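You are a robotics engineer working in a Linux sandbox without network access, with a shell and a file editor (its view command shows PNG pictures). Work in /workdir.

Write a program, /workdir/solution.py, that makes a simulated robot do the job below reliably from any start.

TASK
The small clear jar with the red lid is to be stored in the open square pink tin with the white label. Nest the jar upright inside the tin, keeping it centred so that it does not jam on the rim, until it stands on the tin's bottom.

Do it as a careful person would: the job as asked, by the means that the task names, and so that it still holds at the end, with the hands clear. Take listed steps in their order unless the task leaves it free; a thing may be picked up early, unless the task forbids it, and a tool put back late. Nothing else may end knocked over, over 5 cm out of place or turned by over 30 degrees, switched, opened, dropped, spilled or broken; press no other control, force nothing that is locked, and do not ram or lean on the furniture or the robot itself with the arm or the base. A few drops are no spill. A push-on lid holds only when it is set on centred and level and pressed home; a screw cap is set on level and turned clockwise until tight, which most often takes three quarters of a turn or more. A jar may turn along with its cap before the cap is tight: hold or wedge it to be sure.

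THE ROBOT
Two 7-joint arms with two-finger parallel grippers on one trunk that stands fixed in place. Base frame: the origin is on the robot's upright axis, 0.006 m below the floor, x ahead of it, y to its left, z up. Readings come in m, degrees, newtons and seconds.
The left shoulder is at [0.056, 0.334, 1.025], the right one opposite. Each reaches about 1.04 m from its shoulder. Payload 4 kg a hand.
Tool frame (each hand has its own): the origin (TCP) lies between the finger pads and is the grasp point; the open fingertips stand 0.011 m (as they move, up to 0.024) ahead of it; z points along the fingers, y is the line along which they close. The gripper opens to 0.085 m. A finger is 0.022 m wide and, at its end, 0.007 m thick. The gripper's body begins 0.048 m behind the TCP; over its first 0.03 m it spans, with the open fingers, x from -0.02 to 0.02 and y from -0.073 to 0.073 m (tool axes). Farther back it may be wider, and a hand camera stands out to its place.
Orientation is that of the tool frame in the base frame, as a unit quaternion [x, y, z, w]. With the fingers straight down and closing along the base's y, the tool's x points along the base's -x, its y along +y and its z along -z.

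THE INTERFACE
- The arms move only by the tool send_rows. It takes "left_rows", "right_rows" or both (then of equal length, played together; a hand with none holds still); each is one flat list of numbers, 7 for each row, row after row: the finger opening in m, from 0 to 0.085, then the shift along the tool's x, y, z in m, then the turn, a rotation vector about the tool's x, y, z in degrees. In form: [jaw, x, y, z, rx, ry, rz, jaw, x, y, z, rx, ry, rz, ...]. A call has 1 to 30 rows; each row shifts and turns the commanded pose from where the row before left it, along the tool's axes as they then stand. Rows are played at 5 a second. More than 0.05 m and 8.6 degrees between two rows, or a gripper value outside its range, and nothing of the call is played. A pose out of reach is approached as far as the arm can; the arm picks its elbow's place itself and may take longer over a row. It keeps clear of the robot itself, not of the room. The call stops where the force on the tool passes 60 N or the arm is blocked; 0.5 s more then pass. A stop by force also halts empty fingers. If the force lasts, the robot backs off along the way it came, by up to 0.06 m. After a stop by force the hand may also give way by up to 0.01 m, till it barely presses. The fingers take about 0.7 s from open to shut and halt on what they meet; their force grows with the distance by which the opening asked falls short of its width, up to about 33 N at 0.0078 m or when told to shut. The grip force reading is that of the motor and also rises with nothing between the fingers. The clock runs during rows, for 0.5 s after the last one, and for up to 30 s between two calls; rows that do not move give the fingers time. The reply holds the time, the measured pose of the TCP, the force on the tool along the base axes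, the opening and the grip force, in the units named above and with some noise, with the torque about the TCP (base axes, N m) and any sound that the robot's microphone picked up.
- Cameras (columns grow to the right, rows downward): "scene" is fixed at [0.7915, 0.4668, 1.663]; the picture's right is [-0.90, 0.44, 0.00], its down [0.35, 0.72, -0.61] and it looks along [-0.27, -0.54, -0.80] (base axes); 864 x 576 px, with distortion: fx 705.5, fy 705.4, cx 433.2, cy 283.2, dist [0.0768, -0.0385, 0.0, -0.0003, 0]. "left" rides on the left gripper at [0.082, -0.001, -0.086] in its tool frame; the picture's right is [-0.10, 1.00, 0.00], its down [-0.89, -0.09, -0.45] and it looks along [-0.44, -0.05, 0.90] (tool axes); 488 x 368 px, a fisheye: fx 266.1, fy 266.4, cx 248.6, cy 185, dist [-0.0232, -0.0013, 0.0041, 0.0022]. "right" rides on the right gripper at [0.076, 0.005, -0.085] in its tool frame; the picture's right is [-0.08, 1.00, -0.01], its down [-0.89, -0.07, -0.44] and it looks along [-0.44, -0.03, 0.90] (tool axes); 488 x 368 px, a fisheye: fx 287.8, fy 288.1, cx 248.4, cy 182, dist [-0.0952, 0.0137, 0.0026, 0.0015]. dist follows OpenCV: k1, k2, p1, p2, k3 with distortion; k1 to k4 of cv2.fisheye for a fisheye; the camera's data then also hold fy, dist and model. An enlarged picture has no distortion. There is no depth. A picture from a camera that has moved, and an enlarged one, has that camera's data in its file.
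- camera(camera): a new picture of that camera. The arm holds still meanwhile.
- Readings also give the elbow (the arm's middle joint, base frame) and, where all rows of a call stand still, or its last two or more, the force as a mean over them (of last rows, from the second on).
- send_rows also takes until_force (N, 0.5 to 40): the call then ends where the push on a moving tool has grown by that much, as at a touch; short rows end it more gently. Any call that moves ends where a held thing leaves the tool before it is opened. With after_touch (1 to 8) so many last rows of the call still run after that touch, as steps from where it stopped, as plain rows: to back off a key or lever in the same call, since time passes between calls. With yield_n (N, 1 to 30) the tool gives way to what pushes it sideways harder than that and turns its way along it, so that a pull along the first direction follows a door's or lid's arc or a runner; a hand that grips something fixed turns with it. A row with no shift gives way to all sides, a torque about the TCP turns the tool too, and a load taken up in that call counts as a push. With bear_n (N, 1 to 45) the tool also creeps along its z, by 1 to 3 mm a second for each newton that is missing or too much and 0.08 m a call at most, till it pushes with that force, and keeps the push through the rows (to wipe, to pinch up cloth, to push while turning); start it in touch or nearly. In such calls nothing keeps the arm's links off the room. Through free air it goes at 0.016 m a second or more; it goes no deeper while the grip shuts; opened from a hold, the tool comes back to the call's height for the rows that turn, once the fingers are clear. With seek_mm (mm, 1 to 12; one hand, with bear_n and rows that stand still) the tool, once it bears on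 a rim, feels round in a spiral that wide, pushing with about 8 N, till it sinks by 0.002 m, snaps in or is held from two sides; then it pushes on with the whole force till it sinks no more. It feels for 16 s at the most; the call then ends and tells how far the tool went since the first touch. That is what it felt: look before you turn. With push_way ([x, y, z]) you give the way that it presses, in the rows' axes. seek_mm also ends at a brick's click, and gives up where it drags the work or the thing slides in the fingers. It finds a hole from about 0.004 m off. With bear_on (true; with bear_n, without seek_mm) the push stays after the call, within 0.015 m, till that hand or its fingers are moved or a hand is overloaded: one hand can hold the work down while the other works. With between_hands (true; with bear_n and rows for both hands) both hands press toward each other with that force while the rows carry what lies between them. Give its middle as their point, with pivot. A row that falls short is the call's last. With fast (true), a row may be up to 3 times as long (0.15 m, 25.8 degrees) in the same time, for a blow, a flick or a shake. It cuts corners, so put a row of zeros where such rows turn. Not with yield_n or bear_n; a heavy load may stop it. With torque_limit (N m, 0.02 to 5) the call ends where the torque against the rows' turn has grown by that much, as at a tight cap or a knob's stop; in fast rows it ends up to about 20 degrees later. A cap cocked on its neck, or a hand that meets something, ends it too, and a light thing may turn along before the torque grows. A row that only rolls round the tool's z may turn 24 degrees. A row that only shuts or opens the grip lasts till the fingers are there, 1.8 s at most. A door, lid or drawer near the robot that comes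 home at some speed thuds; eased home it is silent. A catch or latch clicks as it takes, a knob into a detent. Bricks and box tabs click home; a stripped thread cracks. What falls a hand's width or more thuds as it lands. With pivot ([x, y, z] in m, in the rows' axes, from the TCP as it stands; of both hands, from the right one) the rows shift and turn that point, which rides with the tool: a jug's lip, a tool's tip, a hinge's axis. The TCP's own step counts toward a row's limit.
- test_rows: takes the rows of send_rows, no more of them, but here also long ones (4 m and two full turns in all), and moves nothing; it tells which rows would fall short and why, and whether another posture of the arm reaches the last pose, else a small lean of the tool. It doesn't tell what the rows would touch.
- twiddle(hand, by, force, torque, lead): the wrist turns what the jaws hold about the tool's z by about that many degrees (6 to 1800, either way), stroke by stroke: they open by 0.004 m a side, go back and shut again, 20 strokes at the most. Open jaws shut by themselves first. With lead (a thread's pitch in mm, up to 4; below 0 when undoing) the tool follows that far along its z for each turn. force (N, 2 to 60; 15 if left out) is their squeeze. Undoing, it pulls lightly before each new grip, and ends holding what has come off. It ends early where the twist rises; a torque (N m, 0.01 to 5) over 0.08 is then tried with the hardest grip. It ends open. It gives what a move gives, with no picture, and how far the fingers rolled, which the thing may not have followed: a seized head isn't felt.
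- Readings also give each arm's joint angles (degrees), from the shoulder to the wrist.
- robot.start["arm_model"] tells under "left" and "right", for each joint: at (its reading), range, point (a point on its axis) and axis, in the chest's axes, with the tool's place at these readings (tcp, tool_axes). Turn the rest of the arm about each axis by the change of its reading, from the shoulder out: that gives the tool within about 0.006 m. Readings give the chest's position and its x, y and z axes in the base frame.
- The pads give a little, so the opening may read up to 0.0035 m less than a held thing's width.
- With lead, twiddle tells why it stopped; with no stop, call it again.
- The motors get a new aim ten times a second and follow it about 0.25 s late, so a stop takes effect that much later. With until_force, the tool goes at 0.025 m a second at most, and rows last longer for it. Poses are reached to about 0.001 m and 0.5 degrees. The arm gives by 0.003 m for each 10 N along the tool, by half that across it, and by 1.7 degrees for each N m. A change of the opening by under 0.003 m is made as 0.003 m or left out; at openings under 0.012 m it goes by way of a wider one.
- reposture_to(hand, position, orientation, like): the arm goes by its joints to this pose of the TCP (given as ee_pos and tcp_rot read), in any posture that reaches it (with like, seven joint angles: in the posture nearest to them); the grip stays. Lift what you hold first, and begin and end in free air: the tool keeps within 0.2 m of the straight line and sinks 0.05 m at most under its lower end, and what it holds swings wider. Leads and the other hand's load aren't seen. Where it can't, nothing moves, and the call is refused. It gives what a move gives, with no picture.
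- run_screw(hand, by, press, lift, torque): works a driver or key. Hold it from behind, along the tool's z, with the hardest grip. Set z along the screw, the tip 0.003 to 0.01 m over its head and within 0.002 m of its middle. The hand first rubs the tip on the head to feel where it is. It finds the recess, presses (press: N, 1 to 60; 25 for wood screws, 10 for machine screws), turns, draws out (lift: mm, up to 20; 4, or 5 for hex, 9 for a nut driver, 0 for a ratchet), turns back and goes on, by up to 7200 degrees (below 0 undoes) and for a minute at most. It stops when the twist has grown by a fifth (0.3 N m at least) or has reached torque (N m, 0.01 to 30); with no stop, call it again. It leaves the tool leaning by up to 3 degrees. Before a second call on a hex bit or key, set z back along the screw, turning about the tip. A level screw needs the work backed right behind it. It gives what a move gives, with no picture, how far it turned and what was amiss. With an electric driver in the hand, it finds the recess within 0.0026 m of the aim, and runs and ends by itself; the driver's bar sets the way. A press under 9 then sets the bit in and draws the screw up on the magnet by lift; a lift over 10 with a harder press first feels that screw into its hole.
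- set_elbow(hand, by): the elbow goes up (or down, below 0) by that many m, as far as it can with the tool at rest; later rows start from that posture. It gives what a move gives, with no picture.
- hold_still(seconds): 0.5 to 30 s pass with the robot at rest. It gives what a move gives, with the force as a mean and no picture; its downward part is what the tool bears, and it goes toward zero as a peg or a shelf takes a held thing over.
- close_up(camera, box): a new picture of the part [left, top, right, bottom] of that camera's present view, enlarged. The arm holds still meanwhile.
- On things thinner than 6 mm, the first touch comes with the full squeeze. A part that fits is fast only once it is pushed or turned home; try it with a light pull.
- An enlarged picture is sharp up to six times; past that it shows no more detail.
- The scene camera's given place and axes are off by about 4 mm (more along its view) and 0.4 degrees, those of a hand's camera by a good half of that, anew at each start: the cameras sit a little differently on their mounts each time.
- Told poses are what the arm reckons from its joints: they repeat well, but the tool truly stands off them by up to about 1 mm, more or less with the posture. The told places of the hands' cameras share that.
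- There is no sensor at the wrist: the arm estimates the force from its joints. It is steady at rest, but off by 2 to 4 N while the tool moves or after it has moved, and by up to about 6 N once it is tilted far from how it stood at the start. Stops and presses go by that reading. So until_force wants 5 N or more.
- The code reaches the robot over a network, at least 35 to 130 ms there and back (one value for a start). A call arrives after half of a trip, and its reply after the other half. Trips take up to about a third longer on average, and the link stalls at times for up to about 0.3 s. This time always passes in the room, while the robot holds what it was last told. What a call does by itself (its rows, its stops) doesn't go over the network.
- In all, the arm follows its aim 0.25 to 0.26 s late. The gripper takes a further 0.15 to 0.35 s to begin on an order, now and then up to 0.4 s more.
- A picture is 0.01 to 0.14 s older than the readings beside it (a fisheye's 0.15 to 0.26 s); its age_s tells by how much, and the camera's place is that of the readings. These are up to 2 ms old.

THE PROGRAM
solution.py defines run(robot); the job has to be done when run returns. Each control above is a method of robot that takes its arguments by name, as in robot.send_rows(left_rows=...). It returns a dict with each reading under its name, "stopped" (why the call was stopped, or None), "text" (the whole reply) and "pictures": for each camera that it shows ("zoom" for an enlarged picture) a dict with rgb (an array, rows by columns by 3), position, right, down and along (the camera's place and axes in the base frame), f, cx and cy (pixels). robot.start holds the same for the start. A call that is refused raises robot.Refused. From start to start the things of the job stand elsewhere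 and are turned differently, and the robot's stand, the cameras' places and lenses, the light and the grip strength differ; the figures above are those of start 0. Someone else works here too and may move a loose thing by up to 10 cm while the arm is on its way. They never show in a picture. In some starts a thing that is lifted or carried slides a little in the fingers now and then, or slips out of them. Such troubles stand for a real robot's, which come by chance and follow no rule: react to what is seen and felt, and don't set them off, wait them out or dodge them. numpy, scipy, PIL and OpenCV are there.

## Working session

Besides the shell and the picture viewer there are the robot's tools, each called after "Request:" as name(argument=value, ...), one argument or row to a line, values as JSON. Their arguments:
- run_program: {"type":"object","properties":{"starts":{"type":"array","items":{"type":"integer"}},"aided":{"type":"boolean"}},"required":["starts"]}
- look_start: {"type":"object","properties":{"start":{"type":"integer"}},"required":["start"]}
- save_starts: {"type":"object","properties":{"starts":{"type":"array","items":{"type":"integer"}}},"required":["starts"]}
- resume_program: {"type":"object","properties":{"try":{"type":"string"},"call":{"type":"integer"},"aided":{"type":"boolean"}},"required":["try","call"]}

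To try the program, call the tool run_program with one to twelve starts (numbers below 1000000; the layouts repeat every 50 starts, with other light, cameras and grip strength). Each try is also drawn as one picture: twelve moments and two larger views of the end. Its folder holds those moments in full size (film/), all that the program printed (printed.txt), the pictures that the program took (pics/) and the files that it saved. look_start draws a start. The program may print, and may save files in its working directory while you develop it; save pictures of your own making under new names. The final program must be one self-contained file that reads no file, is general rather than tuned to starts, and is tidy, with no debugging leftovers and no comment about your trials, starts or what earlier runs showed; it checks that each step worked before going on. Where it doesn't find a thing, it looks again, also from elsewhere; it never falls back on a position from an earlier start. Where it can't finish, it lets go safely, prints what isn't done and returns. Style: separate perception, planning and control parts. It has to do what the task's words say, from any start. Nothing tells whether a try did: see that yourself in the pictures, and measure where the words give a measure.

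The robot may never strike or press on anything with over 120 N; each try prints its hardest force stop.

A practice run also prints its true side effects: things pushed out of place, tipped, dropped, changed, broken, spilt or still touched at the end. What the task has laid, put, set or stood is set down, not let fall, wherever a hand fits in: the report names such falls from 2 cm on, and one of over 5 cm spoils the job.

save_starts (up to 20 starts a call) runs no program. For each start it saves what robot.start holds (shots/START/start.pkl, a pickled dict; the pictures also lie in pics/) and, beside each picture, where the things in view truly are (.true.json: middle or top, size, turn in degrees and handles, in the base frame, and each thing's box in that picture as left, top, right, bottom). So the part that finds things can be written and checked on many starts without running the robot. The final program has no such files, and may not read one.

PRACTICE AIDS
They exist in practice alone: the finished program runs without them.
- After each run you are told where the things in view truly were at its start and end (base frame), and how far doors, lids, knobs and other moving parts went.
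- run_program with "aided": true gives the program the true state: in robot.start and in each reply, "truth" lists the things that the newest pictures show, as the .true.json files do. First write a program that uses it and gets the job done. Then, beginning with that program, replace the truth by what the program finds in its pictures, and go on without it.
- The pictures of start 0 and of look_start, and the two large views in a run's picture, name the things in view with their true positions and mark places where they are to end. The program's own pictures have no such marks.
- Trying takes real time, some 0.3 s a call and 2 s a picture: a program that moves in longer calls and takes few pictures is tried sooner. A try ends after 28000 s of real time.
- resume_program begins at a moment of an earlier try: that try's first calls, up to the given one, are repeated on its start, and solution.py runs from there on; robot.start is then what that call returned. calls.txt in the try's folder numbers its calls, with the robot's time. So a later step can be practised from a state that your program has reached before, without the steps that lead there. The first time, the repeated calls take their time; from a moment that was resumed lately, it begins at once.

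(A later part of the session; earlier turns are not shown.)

View /workdir/pics/m0.png

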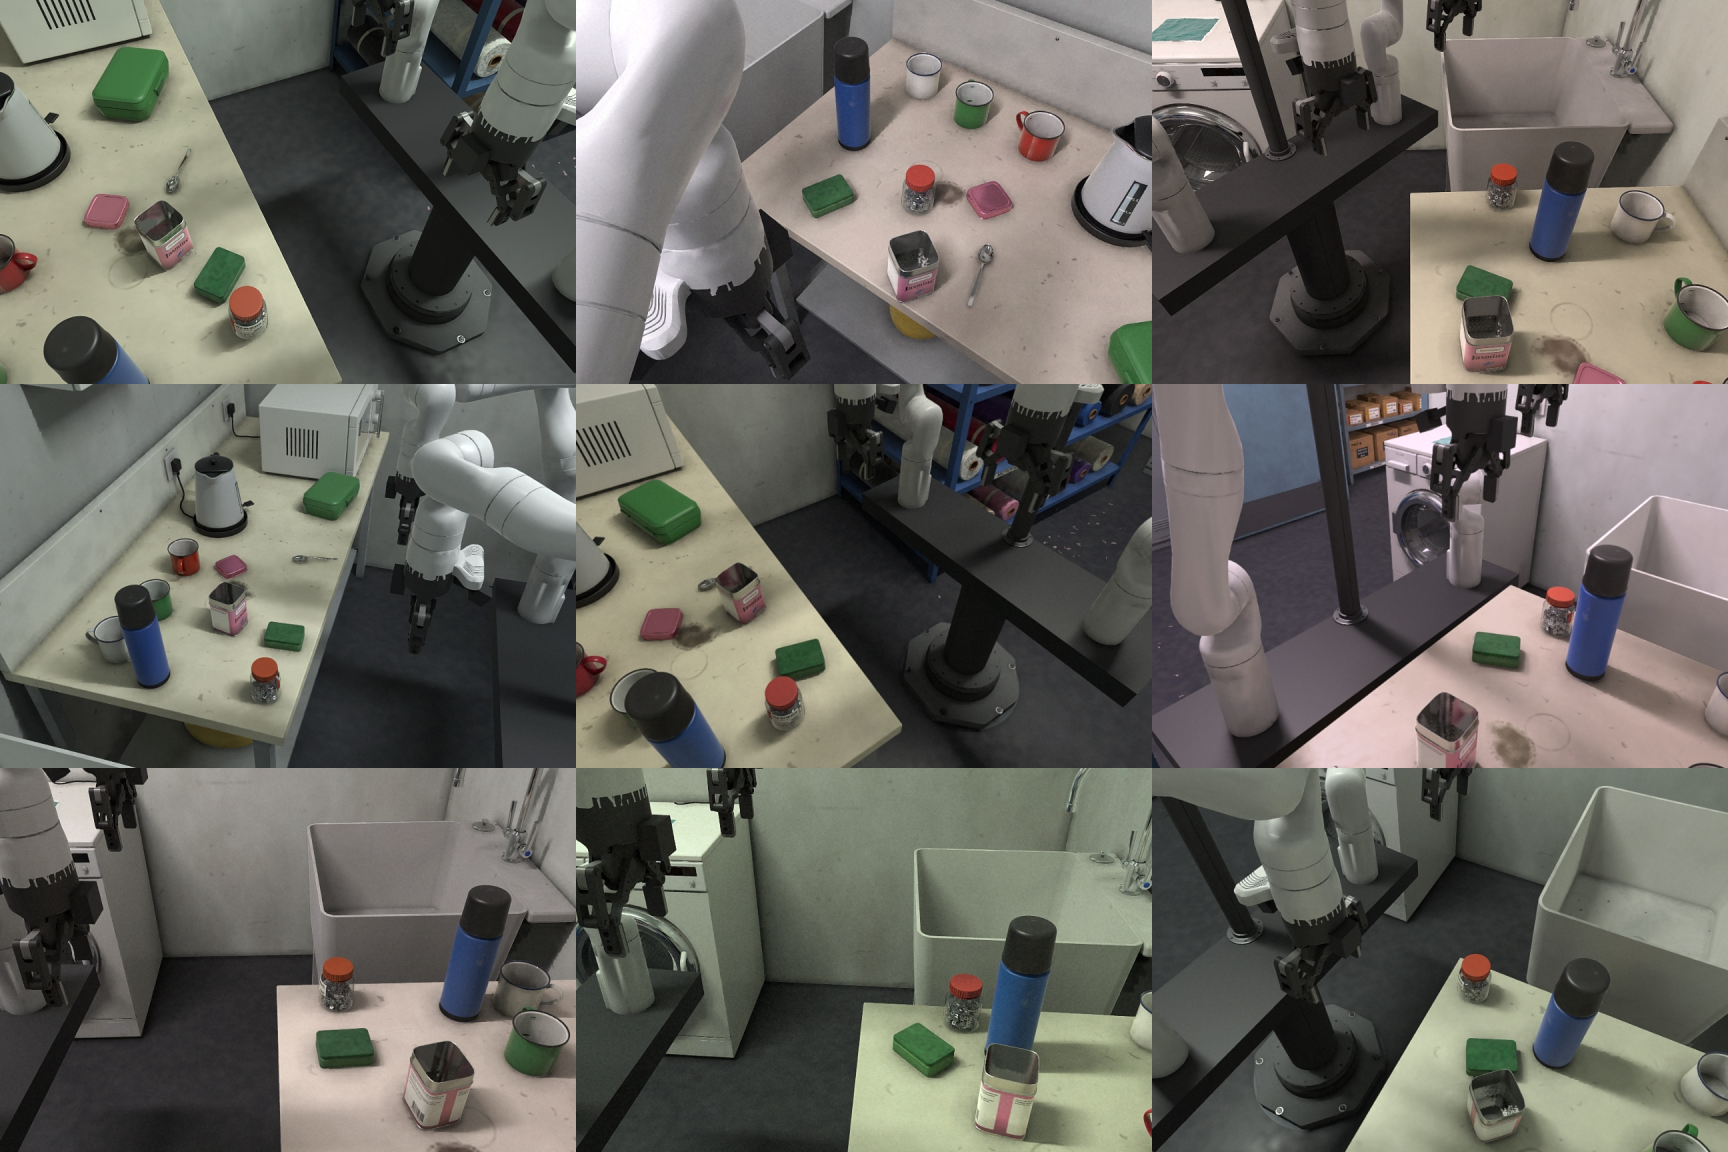

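View /workdir/pics/m1.png

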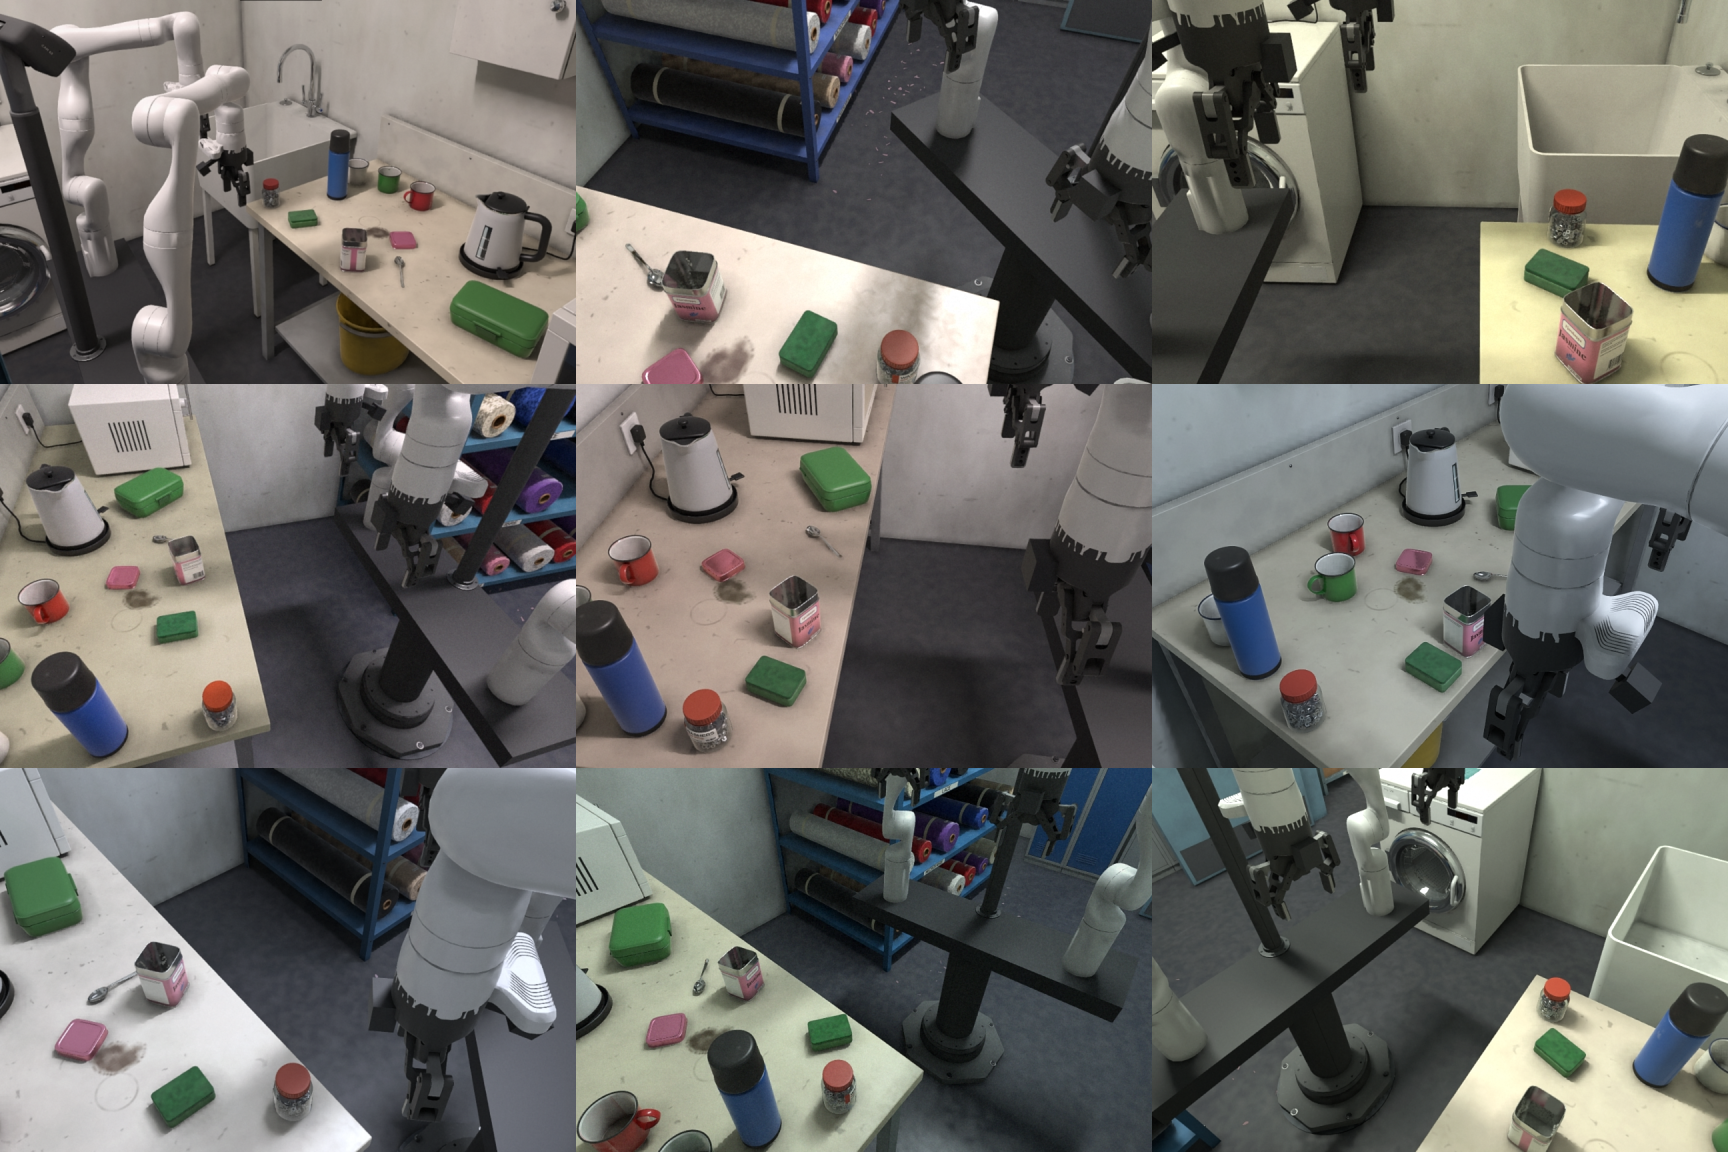

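View /workdir/pics/m2.png

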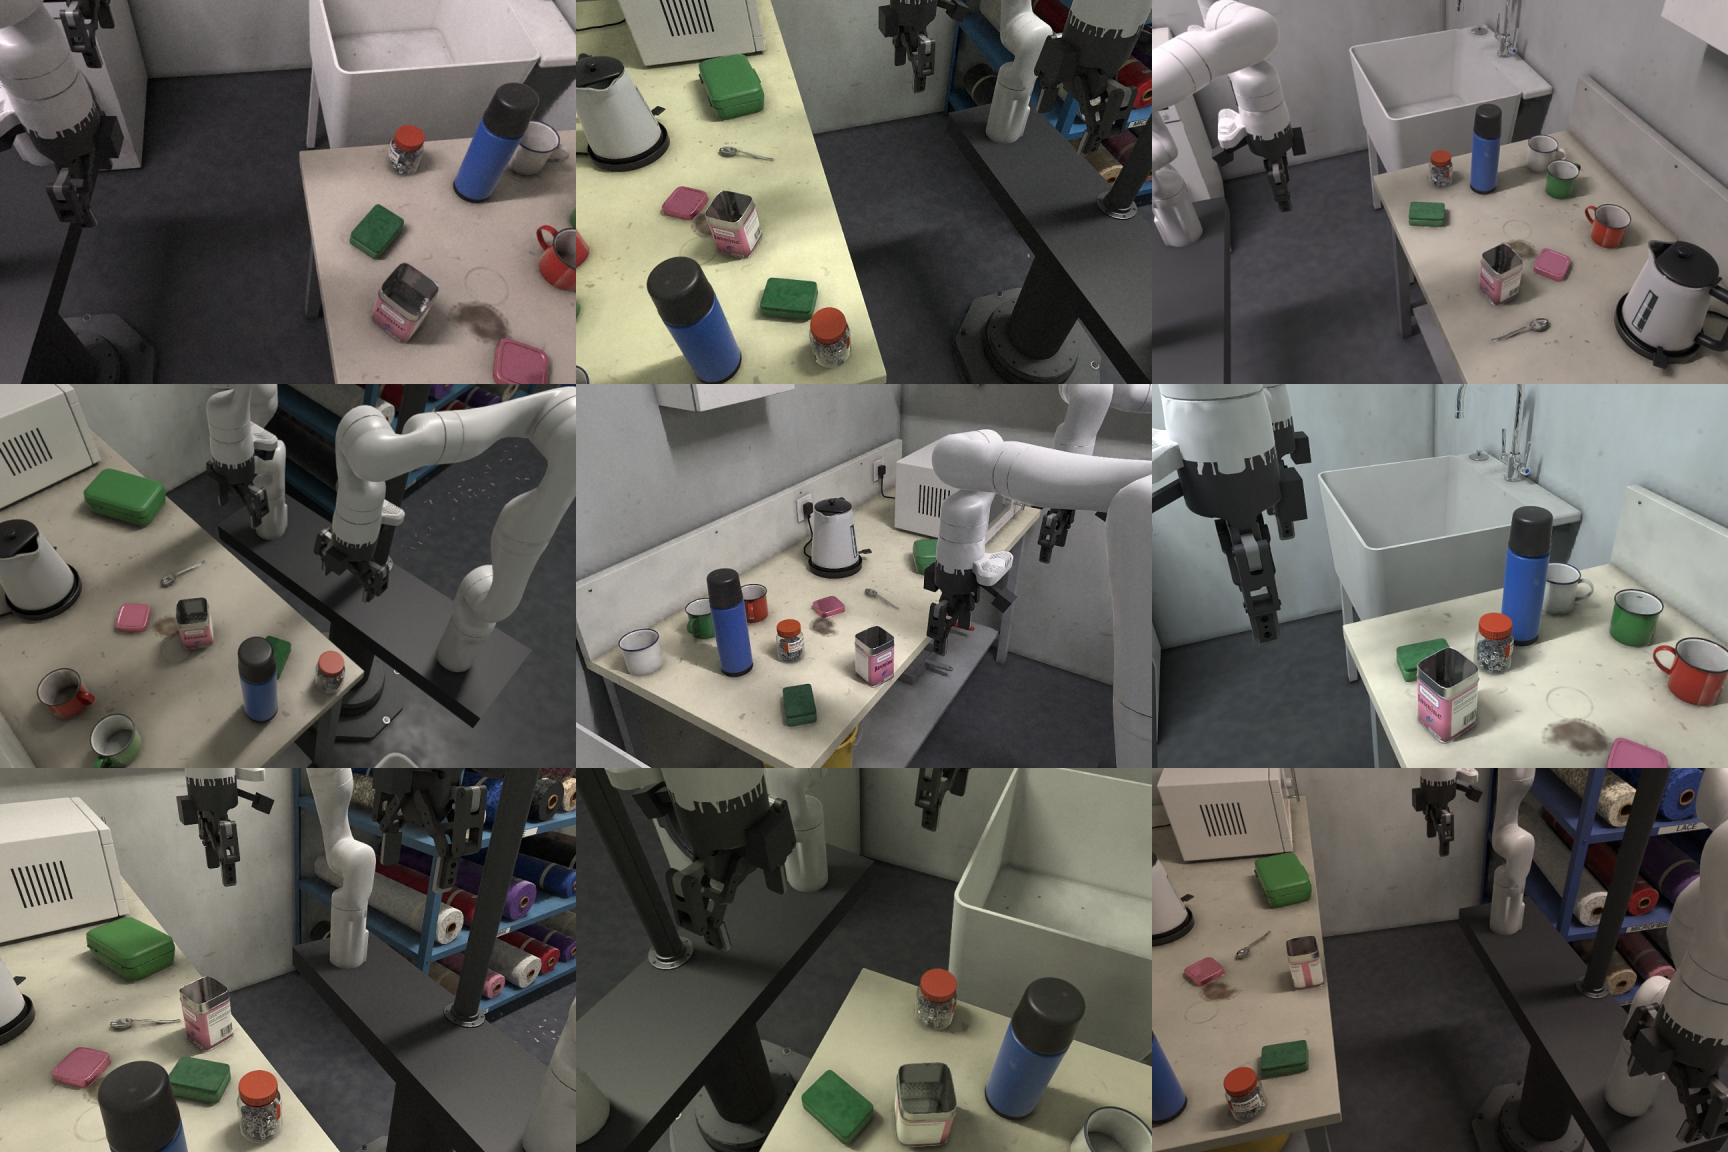

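```bash
mkdir -p /workdir/dev && cd /workdir && cat > dev/base.py <<'EOF'
import pickle
import numpy as np, cv2
from scipy.spatial.transform import Rotation as Rot

def tool_rot(heading, tilt):
    """fingers lean by tilt toward heading (rad); y stays level"""
    h = np.array([np.cos(heading), np.sin(heading), 0.0])
    z = h*np.sin(tilt) + np.array([0, 0, -np.cos(tilt)])
    y = np.array([-h[1], h[0], 0.0])
    return np.column_stack([np.cross(y, z), y, z])

def project(pic, P):
    P = np.atleast_2d(P) - np.asarray(pic['position'])
    A = np.array([pic['right'], pic['down'], pic['along']])
    c = P @ A.T
    d = pic.get('dist'); m = pic.get('model')
    if m == 'fisheye':
        r = np.hypot(c[:, 0], c[:, 1]); th = np.arctan2(r, c[:, 2]); t2 = th*th
        s = th*(1+t2*(d[0]+t2*(d[1]+t2*(d[2]+t2*d[3]))))/np.maximum(r, 1e-9)
        x, y = c[:, 0]*s, c[:, 1]*s
    else:
        x, y = c[:, 0]/c[:, 2], c[:, 1]/c[:, 2]
        if d is not None:
            r2 = x*x+y*y; k = 1+r2*(d[0]+r2*(d[1]+r2*d[4]))
            x, y = x*k+2*d[2]*x*y+d[3]*(r2+2*x*x), y*k+d[2]*(r2+2*y*y)+2*d[3]*x*y
    return np.column_stack([pic['f']*x+pic['cx'], pic.get('fy', pic['f'])*y+pic['cy']])

class Rig:
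    def __init__(s, robot):
        s.r = robot; s.st = robot.start; s.log = []
    def pose(s, h):
        return np.array(s.st[h+'_ee_pos']), Rot.from_quat(s.st[h+'_tcp_rot']).as_matrix()
    def rows(s, h, p1, R1, jaw, step=0.035, ang=7.0, hold=0):
        p0, R0 = s.pose(h)
        rv = Rot.from_matrix(R0.T@R1).as_rotvec()
        n = int(max(1, np.ceil(np.linalg.norm(p1-p0)/step), np.ceil(np.degrees(np.linalg.norm(rv))/ang)))
        out = []; R = R0
        for i in range(n):
            out.append([jaw, *(R.T@(p1-p0)/n), *np.degrees(rv/n)])
            R = R@Rot.from_rotvec(rv/n).as_matrix()
        return out+[[jaw, 0, 0, 0, 0, 0, 0]]*hold
    def send(s, h, rows, **kw):
        for i in range(0, len(rows), 30):
            s.st = s.r.send_rows(**{h+'_rows': [float(v) for r in rows[i:i+30] for v in r]}, **kw)
            if s.st['stopped']: break
        st = s.st
        print(f"t={st['t']} {h} p={st[h+'_ee_pos']} F={st[h+'_contact_force']} M={st[h+'_moment']} o={st[h+'_opening']} g={st[h+'_grasp_force']} q={st[h+'_joint angles']} stop={st['stopped']}", list(st.get('pictures', {})))
    def move(s, h, p, R, jaw, step=0.035, ang=7.0, hold=0, **kw):
        s.send(h, s.rows(h, np.array(p, float), R, jaw, step, ang, hold), **kw)
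        p1, R1 = s.pose(h)
        print('    err mm', np.round((p1-p)*1000, 1), 'deg', np.round(np.degrees(Rot.from_matrix(R.T@R1).as_rotvec()), 2))
    def grip(s, h, jaw):
        s.send(h, [[jaw, 0, 0, 0, 0, 0, 0]]*3)
    def pic(s, cam, tag):
        r = s.r.camera(camera=cam); s.log.append((tag, cam, r, {k: v for k, v in s.st.items() if k != 'pictures'})); return r['pictures'][cam]
    def zoom(s, cam, pic, P, rad, tag):
        P = np.array(P)
        uv = project(pic, P+rad*np.array([pic['right'], -np.array(pic['right']), pic['down'], -np.array(pic['down'])]))
        H, W = pic['rgb'].shape[:2]
        box = [int(max(0, uv[:, 0].min())), int(max(0, uv[:, 1].min())), int(min(W, uv[:, 0].max())), int(min(H, uv[:, 1].max()))]
        r = s.r.close_up(camera=cam, box=box); s.log.append((tag, 'zoom', r, {k: v for k, v in s.st.items() if k != 'pictures'}))
        z = r['pictures']['zoom']
        print('zoom', tag, box, {k: (v if k != 'rgb' else v.shape) for k, v in z.items()})
        return z
    def save(s):
        pickle.dump(s.log, open('log.pkl', 'wb'))
EOF
cat > dev/e1.py <<'EOF'
def run(robot):
    g = Rig(robot)
    T = {t['name']: t for t in robot.start['truth']} if isinstance(robot.start['truth'], list) else None
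    print(robot.start['truth'])
    jar = np.array(T['trim jar']['centre']); tin = np.array(T['tea tin']['centre'])
    zt = T['trim jar']['foot_top_z'][0]
    sc = robot.start['pictures']['scene']
    g.zoom('scene', sc, jar, 0.07, 'jar'); g.zoom('scene', sc, tin, 0.085, 'tin')
    h = 'right'
    yaw = np.radians((T['tea tin']['yaw']+45+45) % 90-45)
    R = tool_rot(yaw, 0)
    g.move(h, [tin[0], tin[1], zt+0.30], R, 0.085)
    print(g.st['text'])
    g.move(h, [tin[0], tin[1], zt+0.19], R, 0.085)
    p = g.pic(h, 'tin'); print(g.log[-1][2]['text']); g.zoom(h, p, [tin[0], tin[1], zt+0.113], 0.06, 'tin')
    g.move(h, [jar[0], jar[1], zt+0.19], R, 0.085)
    p = g.pic(h, 'jar'); g.zoom(h, p, jar, 0.07, 'jar')
    g.move(h, [jar[0], jar[1], zt+0.095+0.005], R, 0.085, step=0.02)
    p = g.pic(h, 'pregrip')
    g.grip(h, 0.0)
    p = g.pic(h, 'grip')
    g.zoom('scene', sc, jar+[0, 0, 0.04], 0.09, 'grip')
    g.move(h, [jar[0], jar[1], zt+0.23], R, 0.0, step=0.02, hold=3)
    p = g.pic(h, 'lift')
    g.move(h, [tin[0], tin[1], zt+0.225], R, 0.0, step=0.02, hold=3)
    g.move(h, [tin[0], tin[1], zt+0.22], R, 0.0, step=0.02, hold=3)
    p = g.pic(h, 'over')
    g.zoom('scene', sc, tin+[0, 0, 0.08], 0.1, 'over')
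    g.move(h, [tin[0], tin[1], zt+0.09], R, 0.0, step=0.005, until_force=7)
    print(g.st['text'])
    p = g.pic(h, 'in')
    g.zoom('scene', sc, tin+[0, 0, 0.06], 0.08, 'in')
    o = g.st[h+'_opening']
    g.grip(h, o+0.006)
    p = g.pic(h, 'open')
    g.zoom('scene', sc, tin+[0, 0, 0.06], 0.08, 'open')
    g.move(h, [tin[0], tin[1], zt+0.2], R, o+0.006, step=0.01)
    p = g.pic(h, 'end'); g.zoom(h, p, [tin[0], tin[1], zt+0.113], 0.06, 'end')
    g.save()
EOF
cat dev/base.py dev/e1.py > solution.py
```

```text
(no output)
```

Request:
run_program(
  starts=[24],
  aided=true,
)

```text
start 24: the program ran to its end; ended at 27 s after 29 calls; force stops 0; side effects: none; picture: runs/003_start24/film.png
truly, at the start (base frame, m): trim jar middle [0.485, 0.125, 0.839], turned -97.0 degrees; tea tin middle [0.498, -0.123, 0.848], turned 109.0 degrees; sponge middle [0.55, -0.001, 0.807]; flask cup middle [0.646, 0.223, 1.023], turned 4.0 degrees; teaspoon middle [0.608, -0.216, 0.798], turned -18.0 degrees; lid middle [0.734, -0.132, 0.8], turned 48.0 degrees
truly, at the end (base frame, m): trim jar middle [0.498, -0.124, 0.843], turned -98.0 degrees; tea tin middle [0.498, -0.124, 0.848], turned 109.0 degrees; sponge middle [0.55, -0.001, 0.807]; teaspoon middle [0.608, -0.216, 0.798], turned -18.0 degrees; lid middle [0.734, -0.132, 0.8], turned 48.0 degrees; flask cup middle [0.646, 0.223, 1.023], turned 4.0 degrees; vacuum flask middle [0.646, 0.223, 0.918], turned 4.0 degrees; lunch box lid middle [0.59, -0.497, 0.858], turned to -0.0 degrees (shut 0.0, open 105.0); lunch box middle [0.592, -0.496, 0.813], turned -66.0 degrees
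truly, parts that move: lunch box lid turns from 0 (shut) to 105 (open) degrees: -0 at the start, -0 to -0 on the way, -0 at the end
7] F=[-0.4, 0.5, -2.9] M=[-0.04, -0.04, 0.11] o=0.0572 g=31.6 q=[10.8, 32.7, -22.5, 89.5, 13.8, 60.5, 117.2] stop=stopped in row 22 (right hand): the force on the tool changed by as much as was asked; the commanded pose now lies on the row's line, as far along as the tool got []
    err mm [ 0.3 -0.5 36.7] deg [-0.03 -0.11  0.02]
t: 22.5
left_ee_pos: [0.3142, 0.2074, 1.2209]
left_tcp_rot: [0.0, 1.0, -0.001, 0.0]
left_contact_force: [-0.1, 2.2, 1.9]
left_moment: [-0.29, 0.03, 0.1]
left_opening: 0.0851
left_grasp_force: 0.1
left_joint angles: [63.4, -4.5, 33.9, 77.9, 2.6, 105.8, 151.2]
left_elbow: [0.0522, 0.359, 1.4451]
right_ee_pos: [0.4983, -0.1235, 0.9177]
right_tcp_rot: [0.225, 0.974, 0.0, 0.001]
right_contact_force: [-0.4, 0.5, -2.9]
right_moment: [-0.04, -0.04, 0.11]
right_opening: 0.0572
right_grasp_force: 31.6
right_joint angles: [10.8, 32.7, -22.5, 89.5, 13.8, 60.5, 117.2]
right_elbow: [0.2819, -0.294, 1.3799]
right joints allow a turn about the tool's z of: [360.0, -100.0]
chest position: [0.0001, -0.0, 1.0247]
chest axes: [[1.0, 0.0, -0.0001], [0.0, 1.0, 0.0], [0.0001, 0.0, 1.0]]
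stopped in row 22 (right hand): the force on the tool changed by as much as was asked; the commanded pose now lies on the row's line, as far along as the tool got
zoom in [243, 269, 371, 397] {'position': array([0.6358, 0.5902, 1.399 ]), 'right': array([-0.9063,  0.4226,  0.    ]), 'down': array([ 0.2213,  0.4747, -0.8519]), 'along': array([-0.36  , -0.7721, -0.5237]), 'f': 3077.5, 'cx': 1068.1, 'cy': 114.6, 'age_s': 0.097, 'rgb': (576, 864, 3)}
t=24.5 right p=[0.4984, -0.1234, 0.9173] F=[-1.5, 1.7, -1.9] M=[-0.11, -0.02, 0.14] o=0.0644 g=0.1 q=[10.7, 32.7, -22.6, 89.5, 13.7, 60.4, 117.3] stop=None []
zoom open [243, 269, 371, 397] {'position': array([0.6358, 0.5902, 1.399 ]), 'right': array([-0.9063,  0.4226,  0.    ]), 'down': array([ 0.2213,  0.4747, -0.8519]), 'along': array([-0.36  , -0.7721, -0.5237]), 'f': 3077.5, 'cx': 1068.1, 'cy': 114.6, 'age_s': 0.061, 'rgb': (576, 864, 3)}
t=26.8 right p=[0.4978, -0.1233, 0.9913] F=[0.7, -1.2, -0.1] M=[0.21, 0.07, -0.38] o=0.0635 g=0.1 q=[9.9, 28.4, -24.2, 82.0, 11.8, 72.0, 119.0] stop=None []
    err mm [-0.2 -0.3  0.3] deg [-0.11  0.03 -0.12]
zoom end [131, 102, 292, 264] {'position': array([ 0.4293, -0.0854,  1.0728]), 'right': array([0.463 , 0.8832, 0.0753]), 'down': array([ 0.7677, -0.4421,  0.4639]), 'along': array([ 0.4429, -0.1569, -0.8827]), 'f': 712.2, 'cx': 303.0, 'cy': 281.6, 'age_s': 0.251, 'rgb': (488, 488, 3)}
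```

```bash
cd /workdir/runs/003_start24; ls . pics film; cat calls.txt | cut -c1-150; grep -v '^left\|^right\|^chest' printed.txt | cut -c1-330 | head -40
```

```text
.:
calls.txt
film
film.png
log.pkl
pics
printed.txt
solution.py

film:
00_0s.png
01_0s.png
02_5s.png
03_5s.png
04_12s.png
05_12s.png
06_17s.png
07_17s.png
08_22s.png
09_22s.png
10_27s.png
11_27s.png

pics:
000_left.json
000_left.png
000_right.json
000_right.png
000_scene.json
000_scene.png
001_zoom.json
001_zoom.png
002_zoom.json
002_zoom.png
005_right.json
005_right.png
006_zoom.json
006_zoom.png
009_right.json
009_right.png
010_zoom.json
010_zoom.png
012_right.json
012_right.png
014_right.json
014_right.png
015_zoom.json
015_zoom.png
018_right.json
018_right.png
022_right.json
022_right.png
023_zoom.json
023_zoom.png
026_right.json
026_right.png
027_zoom.json
027_zoom.png
029_right.json
029_right.png
030_zoom.json
030_zoom.png
032_right.json
032_right.png
033_zoom.json
033_zoom.png
1 0.1 s close_up
2 0.2 s close_up
3 1.7 s send_rows
4 3.0 s send_rows
5 3.1 s camera
6 3.2 s close_up
7 5.4 s send_rows
8 5.5 s camera
9 5.6 s close_up
10 7.4 s send_rows
11 7.5 s camera
12 9.3 s send_rows
13 9.4 s camera
14 9.5 s close_up
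15 12.1 s send_rows
16 12.2 s camera
17 15.9 s send_rows
18 17.3 s send_rows
19 17.4 s camera
20 17.5 s close_up
21 22.5 s send_rows
22 22.6 s camera
23 22.7 s close_up
24 24.5 s send_rows
25 24.5 s camera
26 24.6 s close_up
27 26.8 s send_rows
28 26.9 s camera
29 27.0 s close_up
[{'name': 'trim jar', 'centre': [0.485, 0.125, 0.839], 'size': [0.068, 0.068, 0.095], 'yaw': -97.0, 'tilt': 0, 'foot_top_z': [0.791, 0.886]}, {'name': 'tea tin', 'centre': [0.498, -0.123, 0.848], 'size': [0.074, 0.074, 0.113], 'yaw': 109.0, 'tilt': 0, 'foot_top_z': [0.791, 0.904]}, {'name': 'sponge', 'centre': [0.55, -0.001, 0.8
zoom jar [322, 442, 458, 576] {'position': array([0.6358, 0.5902, 1.399 ]), 'right': array([-0.9063,  0.4226,  0.    ]), 'down': array([ 0.2213,  0.4747, -0.8519]), 'along': array([-0.36  , -0.7721, -0.5237]), 'f': 2961.1, 'cx': 685.1, 'cy': -638.3, 'age_s': 0.069, 'rgb': (576, 864, 3)}
zoom tin [247, 306, 378, 437] {'position': array([0.6358, 0.5902, 1.399 ]), 'right': array([-0.9063,  0.4226,  0.    ]), 'down': array([ 0.2213,  0.4747, -0.8519]), 'along': array([-0.36  , -0.7721, -0.5237]), 'f': 3007.8, 'cx': 1029.5, 'cy': -50.6, 'age_s': 0.102, 'rgb': (576, 864, 3)}
t=1.7 right p=[0.498, -0.1226, 1.091] F=[1.6, -0.7, 0.3] M=[0.19, 0.28, -0.1] o=0.0851 g=0.1 q=[11.5, 25.8, -23.7, 67.1, 10.2, 89.1, 120.7] stop=None []
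    err mm [0.  0.4 0. ] deg [ 0.09 -0.14  0.02]
t: 1.7
t=3.0 right p=[0.4984, -0.1232, 0.9808] F=[-0.2, 0.2, -0.5] M=[0.03, -0.08, -0.04] o=0.0851 g=0.1 q=[10.3, 28.9, -23.5, 83.1, 11.8, 70.3, 118.8] stop=None []
    err mm [ 0.4 -0.2 -0.2] deg [-0.14 -0.09  0.02]
taken
zoom tin [127, 103, 296, 273] {'position': array([ 0.4298, -0.0853,  1.0627]), 'right': array([0.4644, 0.8823, 0.0762]), 'down': array([ 0.7669, -0.4437,  0.4636]), 'along': array([ 0.4429, -0.1568, -0.8828]), 'f': 674.0, 'cx': 300.5, 'cy': 264.4, 'age_s': 0.254, 'rgb': (488, 488, 3)}
t=5.4 right p=[0.484, 0.1254, 0.9812] F=[0.3, 0.7, -0.6] M=[-0.08, 0.02, -0.21] o=0.0851 g=0.0 q=[39.3, 49.2, -21.9, 45.4, 16.4, 87.9, 99.2] stop=None []
    err mm [-1.   0.4  0.2] deg [0.25 0.06 0.02]
zoom jar [137, 87, 286, 235] {'position': array([0.4156, 0.1638, 1.0628]), 'right': array([0.4646, 0.8828, 0.0701]), 'down': array([ 0.769 , -0.4415,  0.4623]), 'along': array([ 0.439 , -0.1609, -0.8839]), 'f': 766.5, 'cx': 307.8, 'cy': 359.2, 'age_s': 0.228, 'rgb': (488, 488, 3)}
t=7.4 right p=[0.485, 0.1241, 0.8913] F=[-0.1, -0.5, -0.1] M=[0.24, 0.08, -0.04] o=0.0851 g=0.1 q=[37.7, 51.9, -21.7, 57.1, 17.4, 73.7, 97.5] stop=None []
    err mm [ 0.  -0.9  0.3] deg [-0.2   0.16  0.02]
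t=9.3 right p=[0.4855, 0.1251, 0.8911] F=[-0.2, -0.9, 0.1] M=[0.28, 0.02, -0.05] o=0.0572 g=31.6 q=[37.7, 52.0, -21.7, 56.9, 17.5, 73.7, 97.5] stop=None []
zoom grip [298, 393, 478, 573] {'position': array([0.6358, 0.5902, 1.399 ]), 'right': array([-0.9063,  0.4226,  0.    ]), 'down': array([ 0.2213,  0.4747, -0.8519]), 'along': array([-0.36  , -0.7721, -0.5237]), 'f': 2200.7, 'cx': 626.5, 'cy': -316.9, 'age_s': 0.065, 'rgb': (576, 864, 3)}
t=12.1 right p=[0.4844, 0.1249, 1.0214] F=[-0.8, -0.6, -3.3] M=[0.24, -0.08, -0.19] o=0.0572 g=31.8 q=[39.9, 48.7, -22.4, 38.8, 16.4, 94.4, 100.3] stop=None []
    err mm [-0.6 -0.1  0.4] deg [-0.2   0.16  0.02]
t=15.9 right p=[0.4978, -0.1227, 1.0169] F=[-1.1, -1.2, -2.5] M=[0.38, -0.04, -0.06] o=0.0572 g=31.9 q=[10.8, 27.5, -23.4, 78.2, 10.9, 76.7, 119.6] stop=None []
    err mm [-0.2  0.3  0.9] deg [ 0.22 -0.05  0.02]
t=17.3 right p=[0.4984, -0.1235, 1.0116] F=[-0.6, -0.7, -1.9] M=[0.18, -0.19, 0.14] o=0.0572 g=31.3 q=[10.7, 27.7, -23.3, 78.9, 11.0, 75.8, 119.6] stop=None []
    err mm [ 0.4 -0.5  0.6] deg [ 0.22 -0.05  0.02]
zoom over [224, 239, 386, 401] {'position': array([0.6358, 0.5902, 1.399 ]), 'right': array([-0.9063,  0.4226,  0.    ]), 'down': array([ 0.2213,  0.4747, -0.8519]), 'along': array([-0.36  , -0.7721, -0.5237]), 'f': 2432.9, 'cx': 941.7, 'cy': 197.2, 'age_s': 0.052, 'rgb': (576, 864, 3)}
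t=22.5 right p=[0.4983, -0.1235, 0.9177] F=[-0.4, 0.5, -2.9] M=[-0.04, -0.04, 0.11] o=0.0572 g=31.6 q=[10.8, 32.7, -22.5, 89.5, 13.8, 60.5, 117.2] stop=stopped in row 22 (right hand): the force on the tool changed by as much as was asked; the commanded pose now lies on the row's line, as far along as the tool got []
    err mm [ 0.3 -0.5 36.7] deg [-0.03 -0.11  0.02]
t: 22.5
stopped in row 22 (right hand): the force on the tool changed by as much as was asked; the commanded pose now lies on the row's line, as far along as the tool got
zoom in [243, 269, 371, 397] {'position': array([0.6358, 0.5902, 1.399 ]), 'right': array([-0.9063,  0.4226,  0.    ]), 'down': array([ 0.2213,  0.4747, -0.8519]), 'along': array([-0.36  , -0.7721, -0.5237]), 'f': 3077.5, 'cx': 1068.1, 'cy': 114.6, 'age_s': 0.097, 'rgb': (576, 864, 3)}
t=24.5 right p=[0.4984, -0.1234, 0.9173] F=[-1.5, 1.7, -1.9] M=[-0.11, -0.02, 0.14] o=0.0644 g=0.1 q=[10.7, 32.7, -22.6, 89.5, 13.7, 60.4, 117.3] stop=None []
zoom open [243, 269, 371, 397] {'position': array([0.6358, 0.5902, 1.399 ]), 'right': array([-0.9063,  0.4226,  0.    ]), 'down': array([ 0.2213,  0.4747, -0.8519]), 'along': array([-0.36  , -0.7721, -0.5237]), 'f': 3077.5, 'cx': 1068.1, 'cy': 114.6, 'age_s': 0.061, 'rgb': (576, 864, 3)}
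t=26.8 right p=[0.4978, -0.1233, 0.9913] F=[0.7, -1.2, -0.1] M=[0.21, 0.07, -0.38] o=0.0635 g=0.1 q=[9.9, 28.4, -24.2, 82.0, 11.8, 72.0, 119.0] stop=None []
    err mm [-0.2 -0.3  0.3] deg [-0.11  0.03 -0.12]
zoom end [131, 102, 292, 264] {'position': array([ 0.4293, -0.0854,  1.0728]), 'right': array([0.463 , 0.8832, 0.0753]), 'down': array([ 0.7677, -0.4421,  0.4639]), 'along': array([ 0.4429, -0.1569, -0.8827]), 'f': 712.2, 'cx': 303.0, 'cy': 281.6, 'age_s': 0.251, 'rgb': (488, 488, 3)}
```

View /workdir/runs/003_start24/film.png

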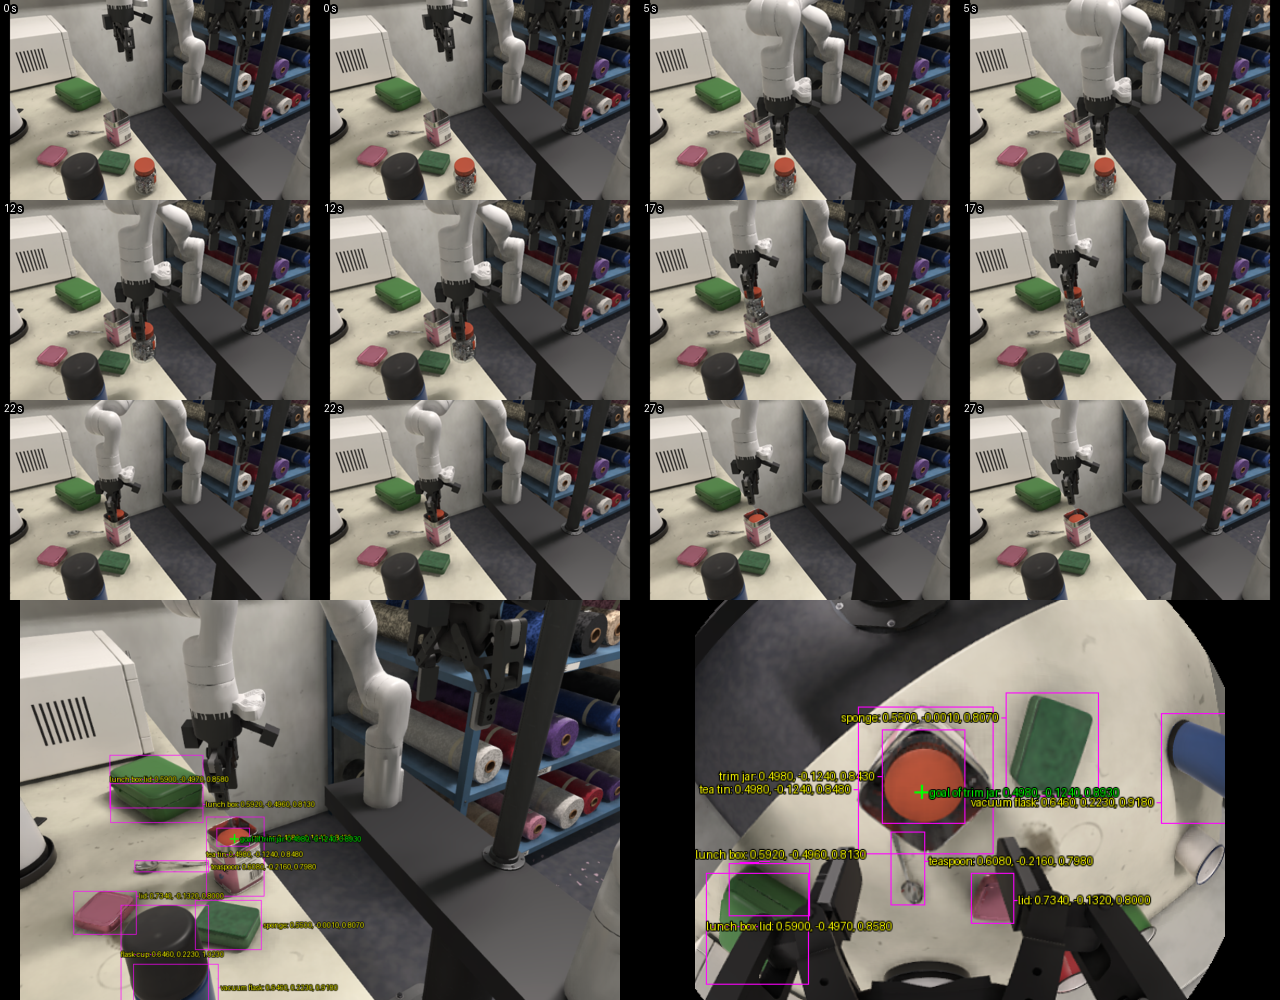

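```bash
cd /workdir; cat > dev/mont.py <<'EOF'
import sys,cv2,numpy as np
def mont(ims,cols,w,h):
    T=[]
    for im in ims:
        s=min(w/im.shape[1],h/im.shape[0]); r=cv2.resize(im,None,fx=s,fy=s,interpolation=cv2.INTER_AREA if s<1 else cv2.INTER_CUBIC)
        c=np.zeros((h,w,3),np.uint8); r=r[:h,:w]; c[:r.shape[0],:r.shape[1]]=r; T.append(c)
    while len(T)%cols: T.append(np.zeros((h,w,3),np.uint8))
    return np.vstack([np.hstack(T[i:i+cols]) for i in range(0,len(T),cols)])
if __name__=='__main__':
    out,cols,w,h=sys.argv[1],*map(int,sys.argv[2:5])
    cv2.imwrite(out,mont([cv2.imread(f) for f in sys.argv[5:]],cols,w,h))
EOF
cd runs/003_start24/pics; python3 /workdir/dev/mont.py /workdir/pics/a.png 2 864 576 001_zoom.png 002_zoom.png 015_zoom.png 027_zoom.png; python3 /workdir/dev/mont.py /workdir/pics/b.png 3 488 430 006_zoom.png 010_zoom.png 033_zoom.png 014_right.png 022_right.png 026_right.png
```

```text
(no output)
```

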